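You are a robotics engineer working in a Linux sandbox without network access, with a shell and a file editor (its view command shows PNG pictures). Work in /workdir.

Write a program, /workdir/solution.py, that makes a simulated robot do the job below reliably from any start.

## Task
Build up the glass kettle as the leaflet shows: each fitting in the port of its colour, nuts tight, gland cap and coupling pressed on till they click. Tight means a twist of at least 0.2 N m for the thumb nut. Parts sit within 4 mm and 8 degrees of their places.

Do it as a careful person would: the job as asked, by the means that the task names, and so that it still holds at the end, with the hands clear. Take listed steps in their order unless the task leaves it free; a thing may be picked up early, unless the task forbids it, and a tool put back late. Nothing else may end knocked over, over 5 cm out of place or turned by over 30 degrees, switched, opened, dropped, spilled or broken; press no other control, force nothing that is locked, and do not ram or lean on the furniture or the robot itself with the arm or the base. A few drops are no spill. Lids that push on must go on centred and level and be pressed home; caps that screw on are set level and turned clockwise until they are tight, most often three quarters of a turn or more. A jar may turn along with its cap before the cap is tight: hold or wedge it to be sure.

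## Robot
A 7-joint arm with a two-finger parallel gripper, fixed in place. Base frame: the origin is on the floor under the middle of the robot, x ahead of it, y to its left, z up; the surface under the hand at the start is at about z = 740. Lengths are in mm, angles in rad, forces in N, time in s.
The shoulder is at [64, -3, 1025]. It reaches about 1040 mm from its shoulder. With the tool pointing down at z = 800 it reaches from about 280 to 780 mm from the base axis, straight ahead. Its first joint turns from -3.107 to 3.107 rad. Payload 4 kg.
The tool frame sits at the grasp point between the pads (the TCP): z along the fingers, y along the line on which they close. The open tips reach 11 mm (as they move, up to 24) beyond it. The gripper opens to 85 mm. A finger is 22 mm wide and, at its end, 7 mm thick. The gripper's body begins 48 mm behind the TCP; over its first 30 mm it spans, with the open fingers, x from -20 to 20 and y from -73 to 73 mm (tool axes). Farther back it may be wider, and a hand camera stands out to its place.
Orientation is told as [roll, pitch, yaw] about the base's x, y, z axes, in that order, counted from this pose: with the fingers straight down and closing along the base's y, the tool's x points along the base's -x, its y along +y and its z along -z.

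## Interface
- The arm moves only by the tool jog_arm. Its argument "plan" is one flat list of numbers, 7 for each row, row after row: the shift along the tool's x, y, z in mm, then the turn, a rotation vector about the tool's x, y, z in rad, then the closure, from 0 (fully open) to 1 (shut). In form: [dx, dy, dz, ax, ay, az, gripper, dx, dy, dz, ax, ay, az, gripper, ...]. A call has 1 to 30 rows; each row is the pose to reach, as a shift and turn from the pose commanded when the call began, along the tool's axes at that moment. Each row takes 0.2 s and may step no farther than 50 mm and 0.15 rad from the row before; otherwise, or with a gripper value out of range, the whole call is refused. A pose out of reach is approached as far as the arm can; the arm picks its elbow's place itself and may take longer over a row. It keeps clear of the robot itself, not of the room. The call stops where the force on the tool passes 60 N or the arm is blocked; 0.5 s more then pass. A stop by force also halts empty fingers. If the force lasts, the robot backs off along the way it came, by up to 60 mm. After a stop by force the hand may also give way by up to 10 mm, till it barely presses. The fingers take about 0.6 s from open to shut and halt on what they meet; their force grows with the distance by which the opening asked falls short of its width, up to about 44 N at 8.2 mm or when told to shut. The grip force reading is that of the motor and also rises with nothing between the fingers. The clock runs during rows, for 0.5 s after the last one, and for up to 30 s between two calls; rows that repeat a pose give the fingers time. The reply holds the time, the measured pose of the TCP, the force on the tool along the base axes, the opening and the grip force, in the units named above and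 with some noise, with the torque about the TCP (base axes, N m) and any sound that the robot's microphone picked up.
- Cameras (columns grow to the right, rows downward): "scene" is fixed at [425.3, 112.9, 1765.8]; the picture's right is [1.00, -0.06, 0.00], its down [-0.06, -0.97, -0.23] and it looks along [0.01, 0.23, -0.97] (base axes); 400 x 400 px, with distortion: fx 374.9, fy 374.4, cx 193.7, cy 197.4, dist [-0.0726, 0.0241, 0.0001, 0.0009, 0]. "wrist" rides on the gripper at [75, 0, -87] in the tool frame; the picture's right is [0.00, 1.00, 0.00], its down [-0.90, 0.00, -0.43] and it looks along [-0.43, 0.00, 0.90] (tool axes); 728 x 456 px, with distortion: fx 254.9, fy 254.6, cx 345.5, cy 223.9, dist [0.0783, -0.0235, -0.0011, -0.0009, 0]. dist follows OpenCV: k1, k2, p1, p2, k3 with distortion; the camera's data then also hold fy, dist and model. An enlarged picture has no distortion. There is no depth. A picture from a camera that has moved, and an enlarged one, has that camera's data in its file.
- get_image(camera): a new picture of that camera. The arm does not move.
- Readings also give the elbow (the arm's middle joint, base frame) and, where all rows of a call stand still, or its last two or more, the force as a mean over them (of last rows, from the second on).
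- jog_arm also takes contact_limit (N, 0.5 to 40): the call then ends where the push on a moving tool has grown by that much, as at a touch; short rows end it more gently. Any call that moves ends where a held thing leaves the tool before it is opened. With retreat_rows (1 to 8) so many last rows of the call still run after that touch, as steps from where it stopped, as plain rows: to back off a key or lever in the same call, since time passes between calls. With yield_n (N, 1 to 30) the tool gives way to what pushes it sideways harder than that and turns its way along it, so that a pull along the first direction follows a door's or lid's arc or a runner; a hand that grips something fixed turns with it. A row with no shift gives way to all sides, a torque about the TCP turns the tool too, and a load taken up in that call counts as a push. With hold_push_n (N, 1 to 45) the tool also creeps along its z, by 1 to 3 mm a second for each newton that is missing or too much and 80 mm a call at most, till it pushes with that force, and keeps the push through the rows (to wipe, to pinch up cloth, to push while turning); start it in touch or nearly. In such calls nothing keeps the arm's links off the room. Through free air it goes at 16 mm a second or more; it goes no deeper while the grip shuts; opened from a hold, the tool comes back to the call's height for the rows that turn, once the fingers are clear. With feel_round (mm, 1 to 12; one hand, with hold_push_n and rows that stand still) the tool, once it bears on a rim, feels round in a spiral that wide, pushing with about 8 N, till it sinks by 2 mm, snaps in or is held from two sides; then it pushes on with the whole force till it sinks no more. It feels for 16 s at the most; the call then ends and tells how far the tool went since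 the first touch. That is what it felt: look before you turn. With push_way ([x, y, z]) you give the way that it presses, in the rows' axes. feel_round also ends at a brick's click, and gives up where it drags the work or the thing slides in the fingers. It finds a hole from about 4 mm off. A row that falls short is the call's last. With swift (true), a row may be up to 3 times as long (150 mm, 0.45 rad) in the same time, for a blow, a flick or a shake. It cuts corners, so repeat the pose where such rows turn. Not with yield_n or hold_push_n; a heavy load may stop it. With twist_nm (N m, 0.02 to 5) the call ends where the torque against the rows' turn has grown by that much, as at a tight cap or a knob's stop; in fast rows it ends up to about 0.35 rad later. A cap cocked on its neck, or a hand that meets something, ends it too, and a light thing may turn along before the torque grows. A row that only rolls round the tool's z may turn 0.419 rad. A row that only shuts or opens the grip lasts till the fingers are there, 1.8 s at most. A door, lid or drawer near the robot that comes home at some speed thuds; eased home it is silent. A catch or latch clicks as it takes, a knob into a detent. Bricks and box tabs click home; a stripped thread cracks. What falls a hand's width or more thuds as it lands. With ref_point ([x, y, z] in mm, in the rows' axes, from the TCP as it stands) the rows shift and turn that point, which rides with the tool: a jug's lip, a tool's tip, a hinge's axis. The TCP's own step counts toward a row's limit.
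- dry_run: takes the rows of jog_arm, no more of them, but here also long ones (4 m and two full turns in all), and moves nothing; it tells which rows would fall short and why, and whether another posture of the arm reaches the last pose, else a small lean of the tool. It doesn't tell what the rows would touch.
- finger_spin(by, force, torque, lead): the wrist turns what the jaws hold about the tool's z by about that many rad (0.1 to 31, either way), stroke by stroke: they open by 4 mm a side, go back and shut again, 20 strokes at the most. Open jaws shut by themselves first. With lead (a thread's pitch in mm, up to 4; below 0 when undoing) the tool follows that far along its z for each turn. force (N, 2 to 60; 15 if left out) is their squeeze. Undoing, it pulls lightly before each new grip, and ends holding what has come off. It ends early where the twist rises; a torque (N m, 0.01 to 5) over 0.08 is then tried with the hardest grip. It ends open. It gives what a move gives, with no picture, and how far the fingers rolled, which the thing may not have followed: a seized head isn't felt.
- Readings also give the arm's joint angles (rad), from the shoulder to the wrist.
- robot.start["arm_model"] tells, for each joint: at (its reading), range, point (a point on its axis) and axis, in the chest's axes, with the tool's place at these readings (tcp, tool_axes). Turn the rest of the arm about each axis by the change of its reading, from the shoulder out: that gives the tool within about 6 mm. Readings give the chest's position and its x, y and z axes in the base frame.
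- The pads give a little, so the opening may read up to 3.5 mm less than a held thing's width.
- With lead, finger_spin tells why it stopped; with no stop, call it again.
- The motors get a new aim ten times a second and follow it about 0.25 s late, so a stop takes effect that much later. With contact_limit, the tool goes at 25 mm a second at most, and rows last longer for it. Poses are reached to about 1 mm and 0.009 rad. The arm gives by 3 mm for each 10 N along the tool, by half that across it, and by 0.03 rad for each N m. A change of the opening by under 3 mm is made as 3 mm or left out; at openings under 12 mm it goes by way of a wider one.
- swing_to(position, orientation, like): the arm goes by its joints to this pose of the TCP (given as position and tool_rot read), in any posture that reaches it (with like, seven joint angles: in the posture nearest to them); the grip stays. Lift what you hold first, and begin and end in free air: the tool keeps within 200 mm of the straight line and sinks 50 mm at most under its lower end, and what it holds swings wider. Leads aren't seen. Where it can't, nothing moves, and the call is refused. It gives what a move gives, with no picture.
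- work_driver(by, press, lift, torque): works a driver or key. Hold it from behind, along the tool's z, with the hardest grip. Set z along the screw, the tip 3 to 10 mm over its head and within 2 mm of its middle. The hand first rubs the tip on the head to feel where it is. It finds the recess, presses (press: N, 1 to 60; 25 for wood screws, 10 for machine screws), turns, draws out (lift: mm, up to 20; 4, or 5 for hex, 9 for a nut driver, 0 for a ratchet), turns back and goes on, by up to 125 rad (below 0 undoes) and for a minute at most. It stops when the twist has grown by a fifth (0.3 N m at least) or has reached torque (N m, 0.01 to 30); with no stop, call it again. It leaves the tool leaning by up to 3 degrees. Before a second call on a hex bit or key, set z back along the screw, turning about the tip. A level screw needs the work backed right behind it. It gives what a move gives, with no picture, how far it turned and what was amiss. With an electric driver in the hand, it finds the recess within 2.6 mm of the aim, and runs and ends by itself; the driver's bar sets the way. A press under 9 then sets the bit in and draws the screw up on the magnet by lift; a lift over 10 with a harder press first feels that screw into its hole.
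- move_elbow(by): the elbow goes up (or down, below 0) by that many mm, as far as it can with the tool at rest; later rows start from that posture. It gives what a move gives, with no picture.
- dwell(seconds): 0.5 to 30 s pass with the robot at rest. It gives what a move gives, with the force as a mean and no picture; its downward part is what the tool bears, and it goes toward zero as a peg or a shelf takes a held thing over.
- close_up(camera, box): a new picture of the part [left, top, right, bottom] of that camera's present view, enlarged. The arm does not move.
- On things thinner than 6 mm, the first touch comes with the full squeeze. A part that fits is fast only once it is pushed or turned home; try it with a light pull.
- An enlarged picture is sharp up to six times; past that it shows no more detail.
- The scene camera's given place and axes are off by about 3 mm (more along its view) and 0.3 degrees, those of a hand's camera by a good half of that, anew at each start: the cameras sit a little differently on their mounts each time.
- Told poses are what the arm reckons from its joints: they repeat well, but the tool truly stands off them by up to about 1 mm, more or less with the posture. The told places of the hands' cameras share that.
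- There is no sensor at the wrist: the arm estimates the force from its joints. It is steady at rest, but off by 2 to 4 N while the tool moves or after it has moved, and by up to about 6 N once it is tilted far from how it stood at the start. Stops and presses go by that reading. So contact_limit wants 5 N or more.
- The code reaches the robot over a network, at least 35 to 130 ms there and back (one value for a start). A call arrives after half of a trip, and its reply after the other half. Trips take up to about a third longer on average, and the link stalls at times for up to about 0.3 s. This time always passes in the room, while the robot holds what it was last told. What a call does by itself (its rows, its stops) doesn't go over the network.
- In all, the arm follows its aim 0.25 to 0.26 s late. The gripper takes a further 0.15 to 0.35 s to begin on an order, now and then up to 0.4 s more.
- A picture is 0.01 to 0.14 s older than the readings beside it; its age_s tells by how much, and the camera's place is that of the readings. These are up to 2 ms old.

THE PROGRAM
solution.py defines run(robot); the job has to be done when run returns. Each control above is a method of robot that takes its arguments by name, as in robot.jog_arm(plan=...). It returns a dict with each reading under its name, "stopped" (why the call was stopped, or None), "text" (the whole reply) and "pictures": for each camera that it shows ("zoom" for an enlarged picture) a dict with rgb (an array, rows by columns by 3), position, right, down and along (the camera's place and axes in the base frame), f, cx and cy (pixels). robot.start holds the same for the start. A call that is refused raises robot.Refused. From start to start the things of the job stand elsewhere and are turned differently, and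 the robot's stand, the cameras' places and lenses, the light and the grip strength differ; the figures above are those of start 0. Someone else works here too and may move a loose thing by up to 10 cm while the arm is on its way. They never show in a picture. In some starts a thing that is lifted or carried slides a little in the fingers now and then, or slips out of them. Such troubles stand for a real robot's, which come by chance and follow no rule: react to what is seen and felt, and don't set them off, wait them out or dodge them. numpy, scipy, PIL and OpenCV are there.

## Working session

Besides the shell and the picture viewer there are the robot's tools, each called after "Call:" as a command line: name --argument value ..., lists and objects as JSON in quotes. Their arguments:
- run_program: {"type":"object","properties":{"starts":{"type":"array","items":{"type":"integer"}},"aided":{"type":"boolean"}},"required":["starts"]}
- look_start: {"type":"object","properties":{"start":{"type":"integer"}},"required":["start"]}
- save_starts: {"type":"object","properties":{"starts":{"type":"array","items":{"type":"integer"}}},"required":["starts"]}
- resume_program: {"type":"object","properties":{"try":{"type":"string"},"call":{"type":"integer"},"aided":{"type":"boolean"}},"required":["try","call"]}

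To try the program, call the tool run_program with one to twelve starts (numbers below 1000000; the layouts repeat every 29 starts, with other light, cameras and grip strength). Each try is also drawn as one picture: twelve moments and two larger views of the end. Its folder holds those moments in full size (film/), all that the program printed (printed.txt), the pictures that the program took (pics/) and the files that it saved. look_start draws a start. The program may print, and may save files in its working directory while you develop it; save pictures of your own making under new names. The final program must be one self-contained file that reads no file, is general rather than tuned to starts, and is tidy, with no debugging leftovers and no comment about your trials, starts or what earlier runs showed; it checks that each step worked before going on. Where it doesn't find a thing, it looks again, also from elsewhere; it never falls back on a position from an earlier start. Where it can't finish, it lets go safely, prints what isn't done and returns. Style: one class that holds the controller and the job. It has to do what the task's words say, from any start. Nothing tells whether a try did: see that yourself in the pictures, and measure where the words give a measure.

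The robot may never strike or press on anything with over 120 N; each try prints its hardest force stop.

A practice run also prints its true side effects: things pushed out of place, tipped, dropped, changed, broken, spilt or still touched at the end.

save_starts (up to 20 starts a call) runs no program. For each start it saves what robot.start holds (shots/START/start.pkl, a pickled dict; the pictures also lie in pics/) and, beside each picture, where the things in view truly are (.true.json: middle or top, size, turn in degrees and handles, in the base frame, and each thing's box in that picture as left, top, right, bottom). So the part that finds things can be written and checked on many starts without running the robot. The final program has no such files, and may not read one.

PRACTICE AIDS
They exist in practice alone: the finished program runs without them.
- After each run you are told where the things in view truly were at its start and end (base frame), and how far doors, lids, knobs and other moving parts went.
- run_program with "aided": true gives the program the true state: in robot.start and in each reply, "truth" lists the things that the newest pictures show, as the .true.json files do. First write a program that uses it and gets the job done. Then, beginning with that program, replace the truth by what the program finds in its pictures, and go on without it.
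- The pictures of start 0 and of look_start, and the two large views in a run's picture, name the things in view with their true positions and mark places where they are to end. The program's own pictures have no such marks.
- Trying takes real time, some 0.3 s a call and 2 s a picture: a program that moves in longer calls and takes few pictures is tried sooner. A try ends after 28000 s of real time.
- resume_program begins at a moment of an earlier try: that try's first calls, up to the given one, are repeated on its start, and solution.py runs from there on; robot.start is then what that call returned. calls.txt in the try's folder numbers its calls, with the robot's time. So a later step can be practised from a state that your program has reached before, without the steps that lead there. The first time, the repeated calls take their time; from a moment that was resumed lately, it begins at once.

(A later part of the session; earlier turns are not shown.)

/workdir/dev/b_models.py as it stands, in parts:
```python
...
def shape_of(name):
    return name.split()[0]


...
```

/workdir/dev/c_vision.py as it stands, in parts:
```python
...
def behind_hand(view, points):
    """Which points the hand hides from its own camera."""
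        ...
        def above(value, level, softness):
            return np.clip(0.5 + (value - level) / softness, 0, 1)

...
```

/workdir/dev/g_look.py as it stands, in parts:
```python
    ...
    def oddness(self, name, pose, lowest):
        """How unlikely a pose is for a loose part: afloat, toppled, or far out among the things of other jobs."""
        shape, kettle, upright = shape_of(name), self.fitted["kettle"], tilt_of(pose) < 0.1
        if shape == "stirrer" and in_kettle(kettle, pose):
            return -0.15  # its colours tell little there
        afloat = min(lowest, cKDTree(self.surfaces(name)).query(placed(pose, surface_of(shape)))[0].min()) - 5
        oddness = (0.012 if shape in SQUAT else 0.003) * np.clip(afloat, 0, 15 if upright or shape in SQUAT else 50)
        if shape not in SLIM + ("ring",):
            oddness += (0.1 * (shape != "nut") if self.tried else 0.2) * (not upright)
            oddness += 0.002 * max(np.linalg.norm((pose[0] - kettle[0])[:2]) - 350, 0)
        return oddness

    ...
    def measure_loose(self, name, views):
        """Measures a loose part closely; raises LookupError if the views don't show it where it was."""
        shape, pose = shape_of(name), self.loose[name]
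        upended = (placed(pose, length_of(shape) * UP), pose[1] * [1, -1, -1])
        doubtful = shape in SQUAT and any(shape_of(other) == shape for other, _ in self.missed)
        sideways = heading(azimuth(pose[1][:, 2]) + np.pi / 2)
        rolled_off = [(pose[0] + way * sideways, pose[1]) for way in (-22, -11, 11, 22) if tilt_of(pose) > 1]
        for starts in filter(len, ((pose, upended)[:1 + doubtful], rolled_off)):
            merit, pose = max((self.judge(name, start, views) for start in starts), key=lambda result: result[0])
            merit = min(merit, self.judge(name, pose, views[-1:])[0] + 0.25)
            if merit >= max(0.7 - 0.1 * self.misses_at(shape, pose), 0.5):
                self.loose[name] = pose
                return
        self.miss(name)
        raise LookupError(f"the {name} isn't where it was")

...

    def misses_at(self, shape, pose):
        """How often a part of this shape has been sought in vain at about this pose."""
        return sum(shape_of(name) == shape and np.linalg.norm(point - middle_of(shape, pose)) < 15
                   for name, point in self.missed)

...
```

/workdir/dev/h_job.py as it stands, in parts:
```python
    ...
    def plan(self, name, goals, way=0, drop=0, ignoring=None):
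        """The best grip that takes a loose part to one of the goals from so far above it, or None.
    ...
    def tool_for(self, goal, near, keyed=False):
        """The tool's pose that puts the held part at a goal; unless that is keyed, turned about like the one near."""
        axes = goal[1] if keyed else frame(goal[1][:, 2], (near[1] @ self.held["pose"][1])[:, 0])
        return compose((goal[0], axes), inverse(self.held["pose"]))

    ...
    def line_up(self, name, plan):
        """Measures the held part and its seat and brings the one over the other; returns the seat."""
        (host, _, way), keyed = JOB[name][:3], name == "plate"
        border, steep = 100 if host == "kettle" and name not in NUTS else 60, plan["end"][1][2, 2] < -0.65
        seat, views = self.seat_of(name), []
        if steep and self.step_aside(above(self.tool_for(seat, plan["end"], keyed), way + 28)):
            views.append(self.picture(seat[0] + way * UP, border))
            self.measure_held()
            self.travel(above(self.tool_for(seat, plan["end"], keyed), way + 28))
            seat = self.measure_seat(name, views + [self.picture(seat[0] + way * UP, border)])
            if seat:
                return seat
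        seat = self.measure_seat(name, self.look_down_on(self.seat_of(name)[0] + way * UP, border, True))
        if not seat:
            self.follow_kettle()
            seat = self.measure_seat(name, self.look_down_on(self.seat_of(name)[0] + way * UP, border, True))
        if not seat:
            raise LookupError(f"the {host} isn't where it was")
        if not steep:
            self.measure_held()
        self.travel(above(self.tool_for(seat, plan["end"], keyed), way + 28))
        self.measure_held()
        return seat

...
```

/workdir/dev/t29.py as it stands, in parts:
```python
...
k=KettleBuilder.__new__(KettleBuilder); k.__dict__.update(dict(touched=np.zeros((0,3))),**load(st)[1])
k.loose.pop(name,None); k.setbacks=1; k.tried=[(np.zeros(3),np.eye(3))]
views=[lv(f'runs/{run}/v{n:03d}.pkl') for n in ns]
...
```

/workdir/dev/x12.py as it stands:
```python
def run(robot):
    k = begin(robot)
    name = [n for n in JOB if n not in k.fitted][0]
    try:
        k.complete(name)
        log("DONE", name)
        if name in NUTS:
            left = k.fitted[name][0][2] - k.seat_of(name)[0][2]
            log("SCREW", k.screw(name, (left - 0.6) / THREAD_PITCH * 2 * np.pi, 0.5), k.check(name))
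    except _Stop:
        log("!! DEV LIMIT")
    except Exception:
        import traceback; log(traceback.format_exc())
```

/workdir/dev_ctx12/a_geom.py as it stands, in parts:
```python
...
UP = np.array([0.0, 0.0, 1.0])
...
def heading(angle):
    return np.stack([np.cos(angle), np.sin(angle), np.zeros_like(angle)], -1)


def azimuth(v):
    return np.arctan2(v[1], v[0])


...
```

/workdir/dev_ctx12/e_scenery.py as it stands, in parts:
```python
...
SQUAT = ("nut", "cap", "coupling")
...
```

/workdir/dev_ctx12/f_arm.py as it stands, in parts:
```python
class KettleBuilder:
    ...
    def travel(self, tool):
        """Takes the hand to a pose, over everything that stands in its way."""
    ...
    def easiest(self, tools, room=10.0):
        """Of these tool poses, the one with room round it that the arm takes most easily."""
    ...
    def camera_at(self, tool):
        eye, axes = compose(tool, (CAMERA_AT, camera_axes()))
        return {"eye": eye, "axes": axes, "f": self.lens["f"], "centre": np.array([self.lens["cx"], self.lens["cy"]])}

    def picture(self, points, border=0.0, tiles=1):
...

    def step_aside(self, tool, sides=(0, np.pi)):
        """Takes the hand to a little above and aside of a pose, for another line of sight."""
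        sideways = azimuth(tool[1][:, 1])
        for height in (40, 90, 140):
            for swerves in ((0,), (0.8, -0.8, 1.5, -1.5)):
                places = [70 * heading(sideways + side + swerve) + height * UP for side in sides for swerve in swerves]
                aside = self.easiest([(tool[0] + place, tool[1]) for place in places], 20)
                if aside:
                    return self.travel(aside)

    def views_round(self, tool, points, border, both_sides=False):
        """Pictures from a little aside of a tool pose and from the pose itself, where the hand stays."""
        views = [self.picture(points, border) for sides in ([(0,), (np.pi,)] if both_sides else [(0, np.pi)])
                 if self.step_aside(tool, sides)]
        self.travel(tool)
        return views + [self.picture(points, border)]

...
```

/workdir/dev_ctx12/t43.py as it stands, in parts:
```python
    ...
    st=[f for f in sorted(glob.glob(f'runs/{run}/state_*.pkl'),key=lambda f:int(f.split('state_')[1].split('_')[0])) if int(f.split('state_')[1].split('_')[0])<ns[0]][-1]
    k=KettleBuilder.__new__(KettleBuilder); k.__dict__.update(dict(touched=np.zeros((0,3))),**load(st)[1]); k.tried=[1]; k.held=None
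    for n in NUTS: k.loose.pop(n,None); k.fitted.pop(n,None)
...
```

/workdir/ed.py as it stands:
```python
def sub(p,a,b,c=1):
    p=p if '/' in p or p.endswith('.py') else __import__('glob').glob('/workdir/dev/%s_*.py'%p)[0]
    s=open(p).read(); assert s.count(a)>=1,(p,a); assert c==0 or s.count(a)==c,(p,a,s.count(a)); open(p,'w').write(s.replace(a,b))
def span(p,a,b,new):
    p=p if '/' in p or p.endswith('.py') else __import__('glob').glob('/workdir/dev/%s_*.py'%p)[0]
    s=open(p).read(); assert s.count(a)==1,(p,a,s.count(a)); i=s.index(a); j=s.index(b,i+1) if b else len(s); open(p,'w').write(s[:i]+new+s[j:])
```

View /workdir/pics/m.png

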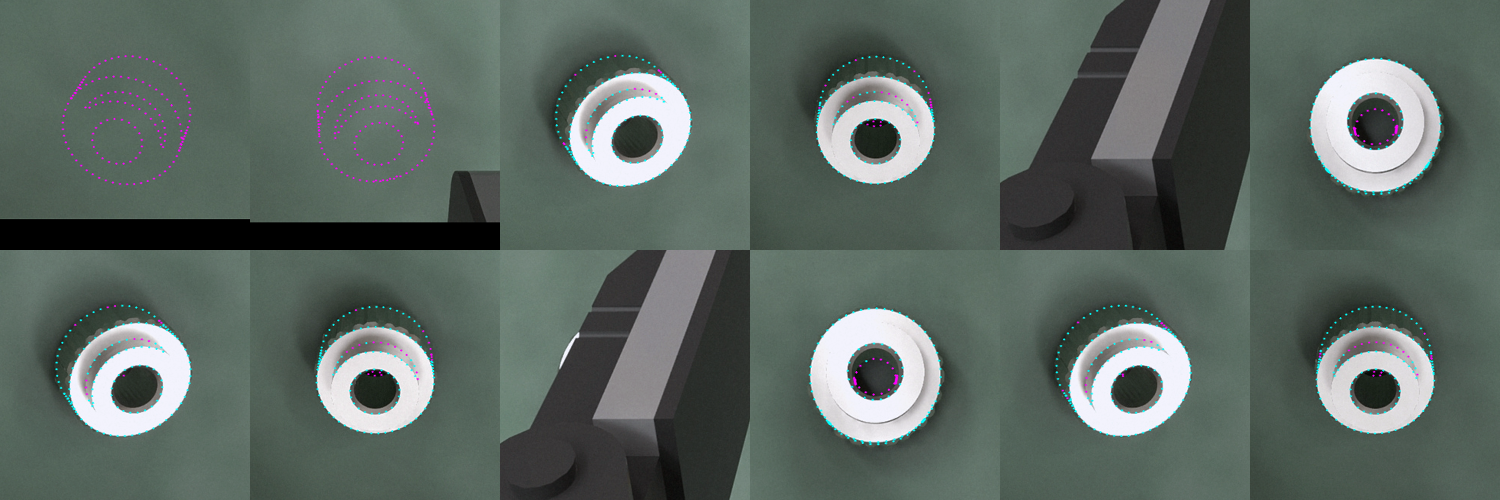

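```bash
cd /workdir && cat > /tmp/e.py <<'EOF'
exec(open('/workdir/ed.py').read())
sub('f','''        return {"eye": eye, "axes": axes, "f": self.lens["f"], "centre": np.array([self.lens["cx"], self.lens["cy"]])}
''','''        return {"eye": eye, "axes": axes, "f": self.lens["f"], "centre": np.array([self.lens["cx"], self.lens["cy"]]),
                "tool": tool, "width": self.opening}
''')
span('f','''    def step_aside(self, tool, sides''','''    def views_round''','''    def step_aside(self, tool, points, sides=(0, np.pi)):
        """Takes the hand to a little above and aside of a pose, for another line of sight to these points."""
        sideways = azimuth(tool[1][:, 1])
        for height in (40, 90, 140):
            for swerves in ((0,), (0.8, -0.8, 1.5, -1.5)):
                tools = [(tool[0] + 70 * heading(sideways + side + swerve) + height * UP, tool[1])
                         for side in sides for swerve in swerves]
                aside = self.easiest([at for at in tools if behind_hand(self.camera_at(at), points).mean() < 0.5], 20)
                if aside:
                    return self.travel(aside)

''')
sub('f','''if self.step_aside(tool, sides)]''','''if self.step_aside(tool, points, sides)]''')
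sub('h','''        if steep and self.step_aside(above(self.tool_for(seat, plan["end"], keyed), way + 28)):
''','''        if steep and self.step_aside(above(self.tool_for(seat, plan["end"], keyed), way + 28), seat[0][None]):
''')
EOF
python3 /tmp/e.py; python3 build.py dev/x12.py runs/040_start201/state_262_nut1.pkl; OMP_NUM_THREADS=1 timeout 550 python3 -u dev/mock.py 189 213 2>&1 | tail -6 | cut -c1-200
```

```text
The kettle is built up.
   limit [0.53 0.87 0.   0.21 0.   2.06 0.  ] rise nozzle
   unreachable [ 575.963  302.776 1166.03 ] [0.53 0.87 0.   0.21 0.   2.06 0.  ] rise nozzle
189 calls 381 time 582 least room -8.4 ('stirrer', array([434., 465., 851.])) cpu 71
The kettle is built up.
213 calls 383 time 581 least room 0.6 ('funnel', array([ 514., -119., 1035.])) cpu 58
```

Call:
resume_program --try "040_start201" --call 275

```text
start 201: the program ran to its end; ended at 1204 s after 342 calls; force stops 0; side effects: none; picture: runs/042_start201/film.png
truly, at the start (base frame, mm): paddle stirrer middle [406.0, 612.0, 755.0], turned -22.0 degrees; seal ring middle [416.0, 110.0, 746.0], turned -148.0 degrees; head plate middle [221.0, 284.0, 762.0], turned -156.0 degrees; stirrer gland middle [234.0, 490.0, 817.0], turned -45.0 degrees; thermometer pocket middle [362.0, 444.0, 749.0], turned -148.0 degrees; stem thermometer middle [327.0, 639.0, 750.0], turned -52.0 degrees; dropping funnel middle [491.0, -42.0, 757.0], turned 92.0 degrees; funnel stopper middle [496.0, 28.0, 779.0], turned -45.0 degrees; coil condenser middle [439.0, 214.0, 796.0], turned 161.0 degrees; vacuum nozzle middle [581.0, 112.0, 788.0], turned -45.0 degrees; gland cap middle [400.0, 516.0, 747.0], turned 32.0 degrees; stirrer coupling middle [584.0, 321.0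, 751.0], turned 127.0 degrees; thumb nut middle [526.0, 194.0, 748.0], turned -84.0 degrees; thumb nut middle [606.0, 245.0, 748.0], turned 42.0 degrees; thumb nut middle [633.0, 395.0, 748.0], turned -161.0 degrees; collar nut middle [101.0, 592.0, 753.0], turned -45.0 degrees
truly, at the end (base frame, mm): paddle stirrer middle [443.0, 338.0, 856.0], turned 138.0 degrees; seal ring middle [443.0, 339.0, 846.0], turned -72.0 degrees; head plate middle [451.0, 346.0, 874.0], turned -45.0 degrees; stirrer gland middle [234.0, 490.0, 817.0], turned -45.0 degrees; thermometer pocket middle [362.0, 444.0, 749.0], turned -148.0 degrees; stem thermometer middle [327.0, 639.0, 750.0], turned -52.0 degrees; dropping funnel middle [491.0, -42.0, 757.0], turned 92.0 degrees; funnel stopper middle [496.0, 28.0, 779.0], turned -45.0 degrees; coil condenser middle [713.0, 236.0, 754.0], turned -144.0 degrees; vacuum nozzle middle [581.0, 112.0, 788.0], turned -45.0 degrees; gland cap middle [400.0, 516.0, 747.0], turned 32.0 degrees; stirrer coupling middle [584.0, 321.0, 751.0], turned 127.0 degrees; thumb nut middle [374.0, 357.0, 870.0], turned 52.0 degrees; thumb nut middle [606.0, 245.0, 748.0], turned 42.0 degrees; thumb nut middle [494.0, 389.0, 878.0], turned -163.0 degrees; glass kettle middle [443.0, 338.0, 810.0], turned -45.0 degrees
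Trying again: the nut 2 isn't where it was.
Trying again: the nut 2 isn't where it was.
Trying again: the nut 2 isn't where it was.
```

```bash
cd /workdir && grep -E "JUDGE nut 2|IDENT|!!|PLAN nut|LAY|HELD|INSERT|CHECK|SCREW|DONE" runs/042_start201/log.txt | sed -E 's/^(IDENT cpu [0-9]+).*(.{40})$/\1 ..\2/; s/ +/ /g' | tail -n +12 | head -50 | cut -c1-130
```

```text
PLAN nut 2 cost 0.86 on [ 0. 0. 27.57] lean 0 pickz -1.00 open 47 rel 47 short 0 cpu 1.5 
JUDGE nut 2 [324, 326] [502. 194. 748.] tilt 0 merit 0.74
JUDGE nut 2 [324, 326] [501. 196. 748.] tilt 180 merit 0.88
JUDGE nut 2 [326] [501. 196. 748.] tilt 180 merit 0.95
PLAN nut 2 None cpu 0.0 
PLAN nut 2 None cpu 0.0 
PLAN nut 2 cost 3.97 on [ -4.31 10.23 -10.5 ] lean 135 pickz -0.71 open 47 rel 47 short 4 cpu 0.4 
JUDGE nut 2 [330, 332] [501. 196. 748.] tilt 179 merit 0.71
JUDGE nut 2 [330, 332] [501. 196. 748.] tilt 0 merit 0.71
JUDGE nut 2 [332] [501. 196. 748.] tilt 0 merit 0.73
PLAN nut 2 cost 0.82 on [ 0. 0. 27.57] lean 0 pickz -1.00 open 47 rel 47 short 0 cpu 1.4 
JUDGE nut 2 [336, 338] [502. 194. 748.] tilt 0 merit 0.85
JUDGE nut 2 [336, 338] [501. 196. 749.] tilt 179 merit 0.88
JUDGE nut 2 [338] [501. 196. 748.] tilt 180 merit 0.96
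PLAN nut 2 None cpu 0.0 
PLAN nut 2 None cpu 0.0 
PLAN nut 2 cost 3.90 on [ -5.1 9.86 -10.5 ] lean 135 pickz -0.72 open 47 rel 47 short 4 cpu 0.4 
JUDGE nut 2 [342, 344] [501. 196. 748.] tilt 178 merit 0.51
JUDGE nut 2 [342, 344] [501. 196. 748.] tilt 0 merit 0.64
JUDGE nut 2 [344] [501. 196. 748.] tilt 0 merit 0.71
JUDGE nut 2 [342, 344] [487. 187. 748.] tilt 179 merit -0.21
JUDGE nut 2 [342, 344] [496. 190. 749.] tilt 174 merit -0.69
JUDGE nut 2 [342, 344] [501. 196. 748.] tilt 178 merit 0.51
JUDGE nut 2 [342, 344] [512. 208. 757.] tilt 178 merit -0.19
JUDGE nut 2 [344] [501. 196. 748.] tilt 179 merit 0.67
!! Trying again: the nut 2 isn't where it was.
IDENT cpu 7 ..55], 90), 'nut 2': ([501, 195, 748], 0)}
PLAN nut 2 cost 0.80 on [ 0. 0. 27.57] lean 0 pickz -1.00 open 47 rel 47 short 0 cpu 0.9 
JUDGE nut 2 [376, 378] [502. 194. 748.] tilt 0 merit 0.83
JUDGE nut 2 [376, 378] [501. 196. 749.] tilt 179 merit 0.92
JUDGE nut 2 [378] [501. 197. 748.] tilt 180 merit 0.97
PLAN nut 2 None cpu 0.0 
PLAN nut 2 None cpu 0.0 
PLAN nut 2 cost 3.96 on [ -3.91 10.39 -10.5 ] lean 135 pickz -0.72 open 47 rel 47 short 4 cpu 0.4 
JUDGE nut 2 [382, 384] [501. 196. 748.] tilt 179 merit 0.66
JUDGE nut 2 [382, 384] [501. 196. 748.] tilt 0 merit 0.75
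JUDGE nut 2 [384] [501. 196. 748.] tilt 0 merit 0.74
PLAN nut 2 cost 0.82 on [ 0. 0. 27.57] lean 0 pickz -1.00 open 47 rel 47 short 0 cpu 1.4 
JUDGE nut 2 [388, 390] [501. 194. 748.] tilt 0 merit 0.77
JUDGE nut 2 [388, 390] [501. 196. 748.] tilt 180 merit 0.89
JUDGE nut 2 [390] [501. 196. 748.] tilt 180 merit 0.98
PLAN nut 2 None cpu 0.0 
PLAN nut 2 None cpu 0.0 
PLAN nut 2 cost 4.05 on [ -4.27 10.24 -10.5 ] lean 135 pickz -0.71 open 47 rel 47 short 4 cpu 0.5 
JUDGE nut 2 [394, 396] [501. 196. 748.] tilt 179 merit 0.68
JUDGE nut 2 [394, 396] [501. 196. 748.] tilt 0 merit 0.76
JUDGE nut 2 [396] [501. 196. 748.] tilt 0 merit 0.73
PLAN nut 2 cost 0.82 on [ 0. 0. 27.57] lean 0 pickz -1.00 open 47 rel 47 short 0 cpu 1.5 
JUDGE nut 2 [400, 402] [502. 194. 748.] tilt 0 merit 0.82
JUDGE nut 2 [400, 402] [501. 196. 749.] tilt 179 merit 0.89
```

```bash
cd /workdir && grep -E "JUDGE nut 2|IDENT|!!|PLAN nut|LAY|HELD|INSERT|CHECK|SCREW|DONE" runs/042_start201/log.txt | sed -E 's/^(IDENT cpu [0-9]+).*(.{40})$/\1 ..\2/; s/ +/ /g' | tail -22 | cut -c1-130
```

```text
JUDGE nut 2 [492] [501. 196. 748.] tilt 0 merit 0.69
PLAN nut 2 cost 0.81 on [ 0. 0. 27.57] lean 0 pickz -1.00 open 47 rel 47 short 0 cpu 1.4 
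JUDGE nut 2 [496, 498] [502. 194. 748.] tilt 0 merit 0.78
JUDGE nut 2 [496, 498] [501. 196. 748.] tilt 180 merit 0.87
JUDGE nut 2 [498] [501. 196. 748.] tilt 180 merit 0.97
PLAN nut 2 None cpu 0.0 
PLAN nut 2 None cpu 0.0 
PLAN nut 2 cost 4.01 on [ -4.03 10.34 -10.5 ] lean 135 pickz -0.71 open 47 rel 47 short 4 cpu 0.4 
JUDGE nut 2 [502, 504] [501. 196. 748.] tilt 178 merit 0.67
JUDGE nut 2 [502, 504] [501. 196. 748.] tilt 0 merit 0.61
JUDGE nut 2 [504] [501. 197. 748.] tilt 179 merit 0.64
PLAN nut 2 cost 2.87 on [-5.39 13.78 20.24] lean 45 pickz -0.71 open 47 rel 47 short 0 cpu 0.3 
JUDGE nut 2 [520, 522] [359. 183. 753.] tilt 92 merit 1.05
JUDGE nut 2 [520, 522] [355. 186. 753.] tilt 88 merit 0.77
JUDGE nut 2 [522] [358. 183. 754.] tilt 92 merit 1.04
HELD 532 nut 2 [0.38 0.02 0.28] [0. 0. 0.] support 0.89 cpu 2.9 was 
INSERT nut 2 True [ 0.68 -0.32 7.42]
CHECK nut 2 7.96
DONE nut 2
SCREW nut 2 (np.float64(37.00752232820065), 0.5) False
CHECK nut 2 -0.39
SCREW False -0.3860015722617618
```

```bash
cd /workdir && grep -n "self.tried" dev/[a-h]_*.py | cut -c1-160 && cat > /tmp/e.py <<'EOF'
exec(open('/workdir/ed.py').read())
sub('g','''(0.1 * (shape != "nut") if self.tried else 0.2) * (not upright)''','''(0.1 * (shape != "nut") if self.was_missed(shape) else 0.2) * (not upright)''')
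sub('g','''        doubtful = shape in SQUAT and any(shape_of(other) == shape for other, _ in self.missed)
''','''        doubtful = shape in SQUAT and self.was_missed(shape)
''')
sub('g','''    def misses_at(self''','''    def was_missed(self, shape):
        return any(shape_of(name) == shape for name, _ in self.missed)

    def misses_at(self''')
EOF
python3 /tmp/e.py; sed -i "s/k.tried=\[1\]; k.held=None/k.missed=[('nut 1',np.zeros(3))]; k.held=None/" dev/t43.py; sed -i "s/k.setbacks=1; k.tried=/k.setbacks=1; k.missed=k.missed+[(name,np.zeros(3))]; k.tried=/" dev/t29.py; export OMP_NUM_THREADS=1; python3 dev/t43.py | cut -c1-120; python3 dev/t29.py 040_start199 nut_1 276 283 288 295 | grep -v "judged 0.[0-2]"; sed -n 1,25p dev/t19.py | cut -c1-170
```

```text
dev/f_arm.py:23:        self.tried = []
dev/g_look.py:140:            oddness += (0.1 * (shape != "nut") if self.tried else 0.2) * (not upright)
dev/h_job.py:53:        for position, axes in self.tried:
dev/h_job.py:167:        self.tried.append(tool)
dev/h_job.py:483:        self.setbacks, self.leeway, self.moved, self.tried, self.touched = 0, 0.0, [], [], self.touched[:0]
040_start201 (331, 333) INV 0.80 sup 0.68 like 0.78 z 743.2 | 1.08 sup 0.81 like 0.80 z 748.4
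040_start201 (362, 364) INV 0.85 sup 0.82 like 0.58 z 865.4 | 0.90 sup 0.78 like 0.56 z 870.6
040_start201 (395, 397) INV 0.90 sup 0.81 like 0.62 z 865.4 | 0.93 sup 0.85 like 0.55 z 870.7
040_start201 (426, 428) INV 0.76 sup 0.83 like 0.41 z 865.2 | 0.82 sup 0.73 like 0.48 z 870.4
040_start201 (457, 459) INV 0.86 sup 0.83 like 0.57 z 865.1 | 0.89 sup 0.82 like 0.51 z 870.3
039_start209 (300, 302) up  1.23 sup 0.89 like 0.95 z 748.1 | 0.79 sup 0.50 like 0.70 z 752.9
039_start213 (321, 323) up  0.85 sup 0.91 like 0.34 z 746.4 | 0.49 sup 0.58 like 0.12 z 751.2
039_start213 (358, 360) up  0.96 sup 0.90 like 0.54 z 748.2 | 0.55 sup 0.34 like 0.39 z 752.6
039_start213 (395, 397) up  0.95 sup 0.88 like 0.55 z 747.7 | 0.64 sup 0.52 like 0.44 z 752.5
039_start213 (428, 430) up  0.96 sup 0.91 like 0.53 z 748.3 | 0.55 sup 0.40 like 0.39 z 753.3
039_start213 (463, 465) up  0.90 sup 0.90 like 0.41 z 747.7 | 0.49 sup 0.57 like 0.11 z 752.4
  judged 0.94 [552. 306. 754.] 93
  judged 0.32 [759. 332. 754.] 113
040_start199 kettle [444. 337. 740.] (array([552., 306., 754.]), np.float64(93.23199039012886)) 2.6611807346343994
None
None
None
LAY (np.float64(3.08), 'lean', np.float64(90.0), 'w', np.float64(17.0), array([683., 113., 752.]), np.float64(90.0)) 1.879596471786499
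FIT 3.27 lean 45.0
# offline identify on tours
exec(open('/workdir/dev/dbg.py').read())
exec(''.join(open(f).read() for f in sorted(glob.glob('/workdir/dev/[f-h]_*.py'))))
cv2.setNumThreads(1)
def err(n,pose,T):
    c=middle_of(n,pose)+(pose[1]@[0,11,0] if n=='plate' else 0)
    return min([(np.linalg.norm(c-t['centre']),abs(np.degrees(np.arccos(pose[1][2,2]))-t['tilt'])) for t in T if NAMES.get(t['name'])==n] or [(999,0)])
def offline(s):
    K,close,wide,base=tour(s); k=KettleBuilder.__new__(KettleBuilder)
    k.__dict__.update(fitted={'kettle':K},loose={},missed=[],tried=[],setbacks=0,held=None,scenery=np.zeros((0,3)),base=base)
    return k,close,wide
if __name__=='__main__':
  for s in map(int,sys.argv[1:]):
    k,close,wide=offline(s); K=k.fitted['kettle']; J=[]; T=truth(s%29); t0=time.process_time()
    def judge(n,p,vs,f=k.judge):
        r=f(n,p,vs); J.append((n,p,[v['n'] for v in vs],r)); return r
    k.judge=judge
    k.identify(close,grid_round(placed(K,[0,-10,0]),K[1],420,300,2.5)); out=[]
    for n in list(MARKS)[:-1]:
        js=sorted([(j[3][0],err(n,j[3][1],T)) for j in J if j[0]==n],reverse=True); lim=8 if n=='condenser' else 5
        good=[j for j in js if j[1][0]<lim and j[1][1]<8]; bad=[j for j in js if j not in good]
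        ch=[err(n,p,T) for q,p in k.loose.items() if shape_of(q)==n]
        ok=len(ch)==(3 if n=='nut' else 1) and all(e[0]<lim and e[1]<8 for e in ch)
        out.append('%s%s %s|%s'%('' if ok else '!!',n[:4],','.join('%.2f'%j[0] for j in good[:3 if n=='nut' else 1]),'%.2f%s'%(bad[0][0],'~' if bad[0][1][0]<25 else '') i
    print(s%29,' '.join(out).replace('0.','.'),'cpu %.0f'%(time.process_time()-t0),flush=True)
```

```bash
cd /workdir && export OMP_NUM_THREADS=1; ls runs/*/tour.pkl | sed -E 's/.*start([0-9]+).*/\1/' | sort -nu | tr '\n' ' '; echo; (timeout 560 python3 dev/t19.py 2 10 12 13 26 > /tmp/a.txt 2>&1 &  timeout 560 python3 dev/t19.py 3 19 16 27 1 > /tmp/b.txt 2>&1; wait); cat /tmp/a.txt /tmp/b.txt | cut -c1-260
```

```text
58 59 60 61 62 63 64 65 66 67 68 69 70 71 72 73 74 75 76 77 78 79 80 81 82 83 84 85 86 97 98 99 100 101 102 103 104 116 117 118 119 120 121 122 123 145 146 147 148 149 150 151 152 153 154 156 163 164 165 177 180 183 184 185 186 187 188 189 190 191 194 195 196 197 198 199 200 201 202 203 204 206 209 213 225 242 
Traceback (most recent call last):
  File "/workdir/dev/t19.py", line 14, in <module>
    k,close,wide=offline(s); K=k.fitted['kettle']; J=[]; T=truth(s%29); t0=time.process_time()
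                 ~~~~~~~^^^
  File "/workdir/dev/t19.py", line 9, in offline
    K,close,wide,base=tour(s); k=KettleBuilder.__new__(KettleBuilder)
                      ~~~~^^^
  File "<string>", line 41, in tour
IndexError: list index out of range
Traceback (most recent call last):
  File "/workdir/dev/t19.py", line 14, in <module>
    k,close,wide=offline(s); K=k.fitted['kettle']; J=[]; T=truth(s%29); t0=time.process_time()
                 ~~~~~~~^^^
  File "/workdir/dev/t19.py", line 9, in offline
    K,close,wide,base=tour(s); k=KettleBuilder.__new__(KettleBuilder)
                      ~~~~^^^
  File "<string>", line 41, in tour
IndexError: list index out of range
```

```bash
cd /workdir && ls dev && cat dev/t19.py | head -60 && wc -l dev/[a-h]_*.py
```

```text
a_geom.py
b_models.py
base0.py
bundle.py
c_vision.py
d_find.py
dbg.py
devhooks.py
e_scenery.py
f_arm.py
g_look.py
h_job.py
meas.py
mock.py
mounts.pkl
show.py
t1.py
t10.py
t11.py
t12.py
t13.py
t14.py
t15.py
t16.py
t17.py
t18.py
t19.py
t2.py
t20.py
t21.py
t22.py
t23.py
t24.py
t25.py
t26.py
t27.py
t28.py
t29.py
t3.py
t30.py
t31.py
t32.py
t33.py
t34.py
t35.py
t36.py
t37.py
t38.py
t39.py
t4.py
t40.py
t41.py
t42.py
t43.py
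t44.py
t45.py
t46.py
t47.py
t48.py
t49.py
t5.py
t50.py
t51.py
t52.py
t53.py
t54.py
t6.py
t7.py
t8.py
t9.py
x1.py
x10.py
x11.py
x12.py
x2.py
x3.py
x4.py
x5.py
x6.py
x7.py
x8.py
x9.py
xlib.py
z_run.py
# offline identify on tours
exec(open('/workdir/dev/dbg.py').read())
exec(''.join(open(f).read() for f in sorted(glob.glob('/workdir/dev/[f-h]_*.py'))))
cv2.setNumThreads(1)
def err(n,pose,T):
    c=middle_of(n,pose)+(pose[1]@[0,11,0] if n=='plate' else 0)
    return min([(np.linalg.norm(c-t['centre']),abs(np.degrees(np.arccos(pose[1][2,2]))-t['tilt'])) for t in T if NAMES.get(t['name'])==n] or [(999,0)])
def offline(s):
    K,close,wide,base=tour(s); k=KettleBuilder.__new__(KettleBuilder)
    k.__dict__.update(fitted={'kettle':K},loose={},missed=[],tried=[],setbacks=0,held=None,scenery=np.zeros((0,3)),base=base)
    return k,close,wide
if __name__=='__main__':
  for s in map(int,sys.argv[1:]):
    k,close,wide=offline(s); K=k.fitted['kettle']; J=[]; T=truth(s%29); t0=time.process_time()
    def judge(n,p,vs,f=k.judge):
        r=f(n,p,vs); J.append((n,p,[v['n'] for v in vs],r)); return r
    k.judge=judge
    k.identify(close,grid_round(placed(K,[0,-10,0]),K[1],420,300,2.5)); out=[]
    for n in list(MARKS)[:-1]:
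        js=sorted([(j[3][0],err(n,j[3][1],T)) for j in J if j[0]==n],reverse=True); lim=8 if n=='condenser' else 5
        good=[j for j in js if j[1][0]<lim and j[1][1]<8]; bad=[j for j in js if j not in good]
        ch=[err(n,p,T) for q,p in k.loose.items() if shape_of(q)==n]
        ok=len(ch)==(3 if n=='nut' else 1) and all(e[0]<lim and e[1]<8 for e in ch)
        out.append('%s%s %s|%s'%('' if ok else '!!',n[:4],','.join('%.2f'%j[0] for j in good[:3 if n=='nut' else 1]),'%.2f%s'%(bad[0][0],'~' if bad[0][1][0]<25 else '') if bad else ''))
    print(s%29,' '.join(out).replace('0.','.'),'cpu %.0f'%(time.process_time()-t0),flush=True)
    pickle.dump((J,k.loose),open(f'/tmp/J{s}.pkl','wb'))
    90 dev/a_geom.py
   141 dev/b_models.py
   376 dev/c_vision.py
   268 dev/d_find.py
   195 dev/e_scenery.py
   296 dev/f_arm.py
   241 dev/g_look.py
   536 dev/h_job.py
  2143 total
```

```bash
cd /workdir && (OMP_NUM_THREADS=1 timeout 560 python3 -u dev/t19.py 60 68 70 71 84 > /tmp/r1.txt 2>&1 & OMP_NUM_THREADS=1 timeout 560 python3 -u dev/t19.py 61 77 74 85 59 > /tmp/r2.txt 2>&1; wait); cat /tmp/r1.txt /tmp/r2.txt
```

```text
2 plat 1.02|.17 ring 1.15| coup 1.14| stop 1.02|.65~ nozz .96|.63~ funn 1.07| pock .98| stir .98|.49 !!nut 1.23,1.21|.40 cond 1.11|.49~ cap 1.11|.77~ glan .97|.51 ther 1.13|.60 cpu 68
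10 plat 1.01|.15 ring 1.14| coup .99|.08 stop 1.02|.65~ nozz .99|.63~ funn 1.05| pock .96| stir 1.11| nut 1.25,1.13,1.07| cond .92|.47~ cap 1.17|.62~ glan .99|.53 ther 1.02|.59 cpu 55
12 plat 1.00|.17 ring 1.16| coup 1.15| stop 1.00|.63~ nozz .96|.60~ funn 1.04| pock 1.02| stir 1.02|.65 nut 1.24,1.23,1.21|.70~ cond .90|.51~ cap 1.07|.71 glan 1.02|.53 ther .91|.62 cpu 54
13 plat .99|.15 ring 1.15| coup 1.13| stop .99|.66~ nozz .93|.61~ funn .98| pock .92| stir 1.13| nut 1.22,1.20,1.15| cond 1.10|.56~ cap 1.08|.55~ glan .90|.47 ther .93|.66 cpu 48
26 plat 1.03|.19 ring 1.16| coup 1.13| stop .99|.62~ nozz .93|.61~ funn .86| pock .98| stir 1.04|.72 nut 1.24,1.22,1.20| cond 1.05|.59 cap 1.04|.71~ glan .96|.50 ther .97|.58 cpu 48
3 plat 1.01|.17 ring 1.14| coup 1.13|.54~ stop 1.02|.64~ nozz 1.00|.62~ funn 1.08| pock .98| stir 1.06|.79 nut 1.17,1.14,1.12|.67~ cond 1.21| cap 1.26|.75~ glan 1.05|.53 ther .94|.63 cpu 56
19 plat 1.00|.13 ring 1.15| coup 1.12| stop 1.01|.64~ nozz .99|.63~ funn 1.03| pock 1.00| stir 1.14| nut 1.26,1.24,1.22| cond 1.05|.52~ cap 1.20|.73 glan 1.01|.58 ther .98|.62 cpu 55
16 plat 1.00|.16 ring 1.16| coup 1.10| stop 1.03|.63~ nozz 1.00|.51~ funn 1.03| pock .78|.46 stir .93|.60 nut 1.25,1.24,1.22|.65~ cond 1.05|.59~ cap .97|.65~ glan 1.03|.48 ther .99|.62 cpu 65
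27 plat 1.01|.16 ring 1.15| coup 1.14| stop 1.00|.63~ nozz .97|.60~ funn .94| pock 1.02| stir 1.08| nut 1.26,1.19,1.18| cond 1.07|.53 cap 1.11|.61~ glan 1.02|.52 ther .90|.60 cpu 52
1 plat 1.01|.19 ring 1.16| coup 1.09| stop .99|.63~ nozz .99|.65~ funn .99| pock .98| stir 1.06|.66 nut 1.24,1.23,1.19|.67~ cond .94|.41~ cap 1.08|.50 glan 1.06|.49 ther 1.03|.65 cpu 51
```

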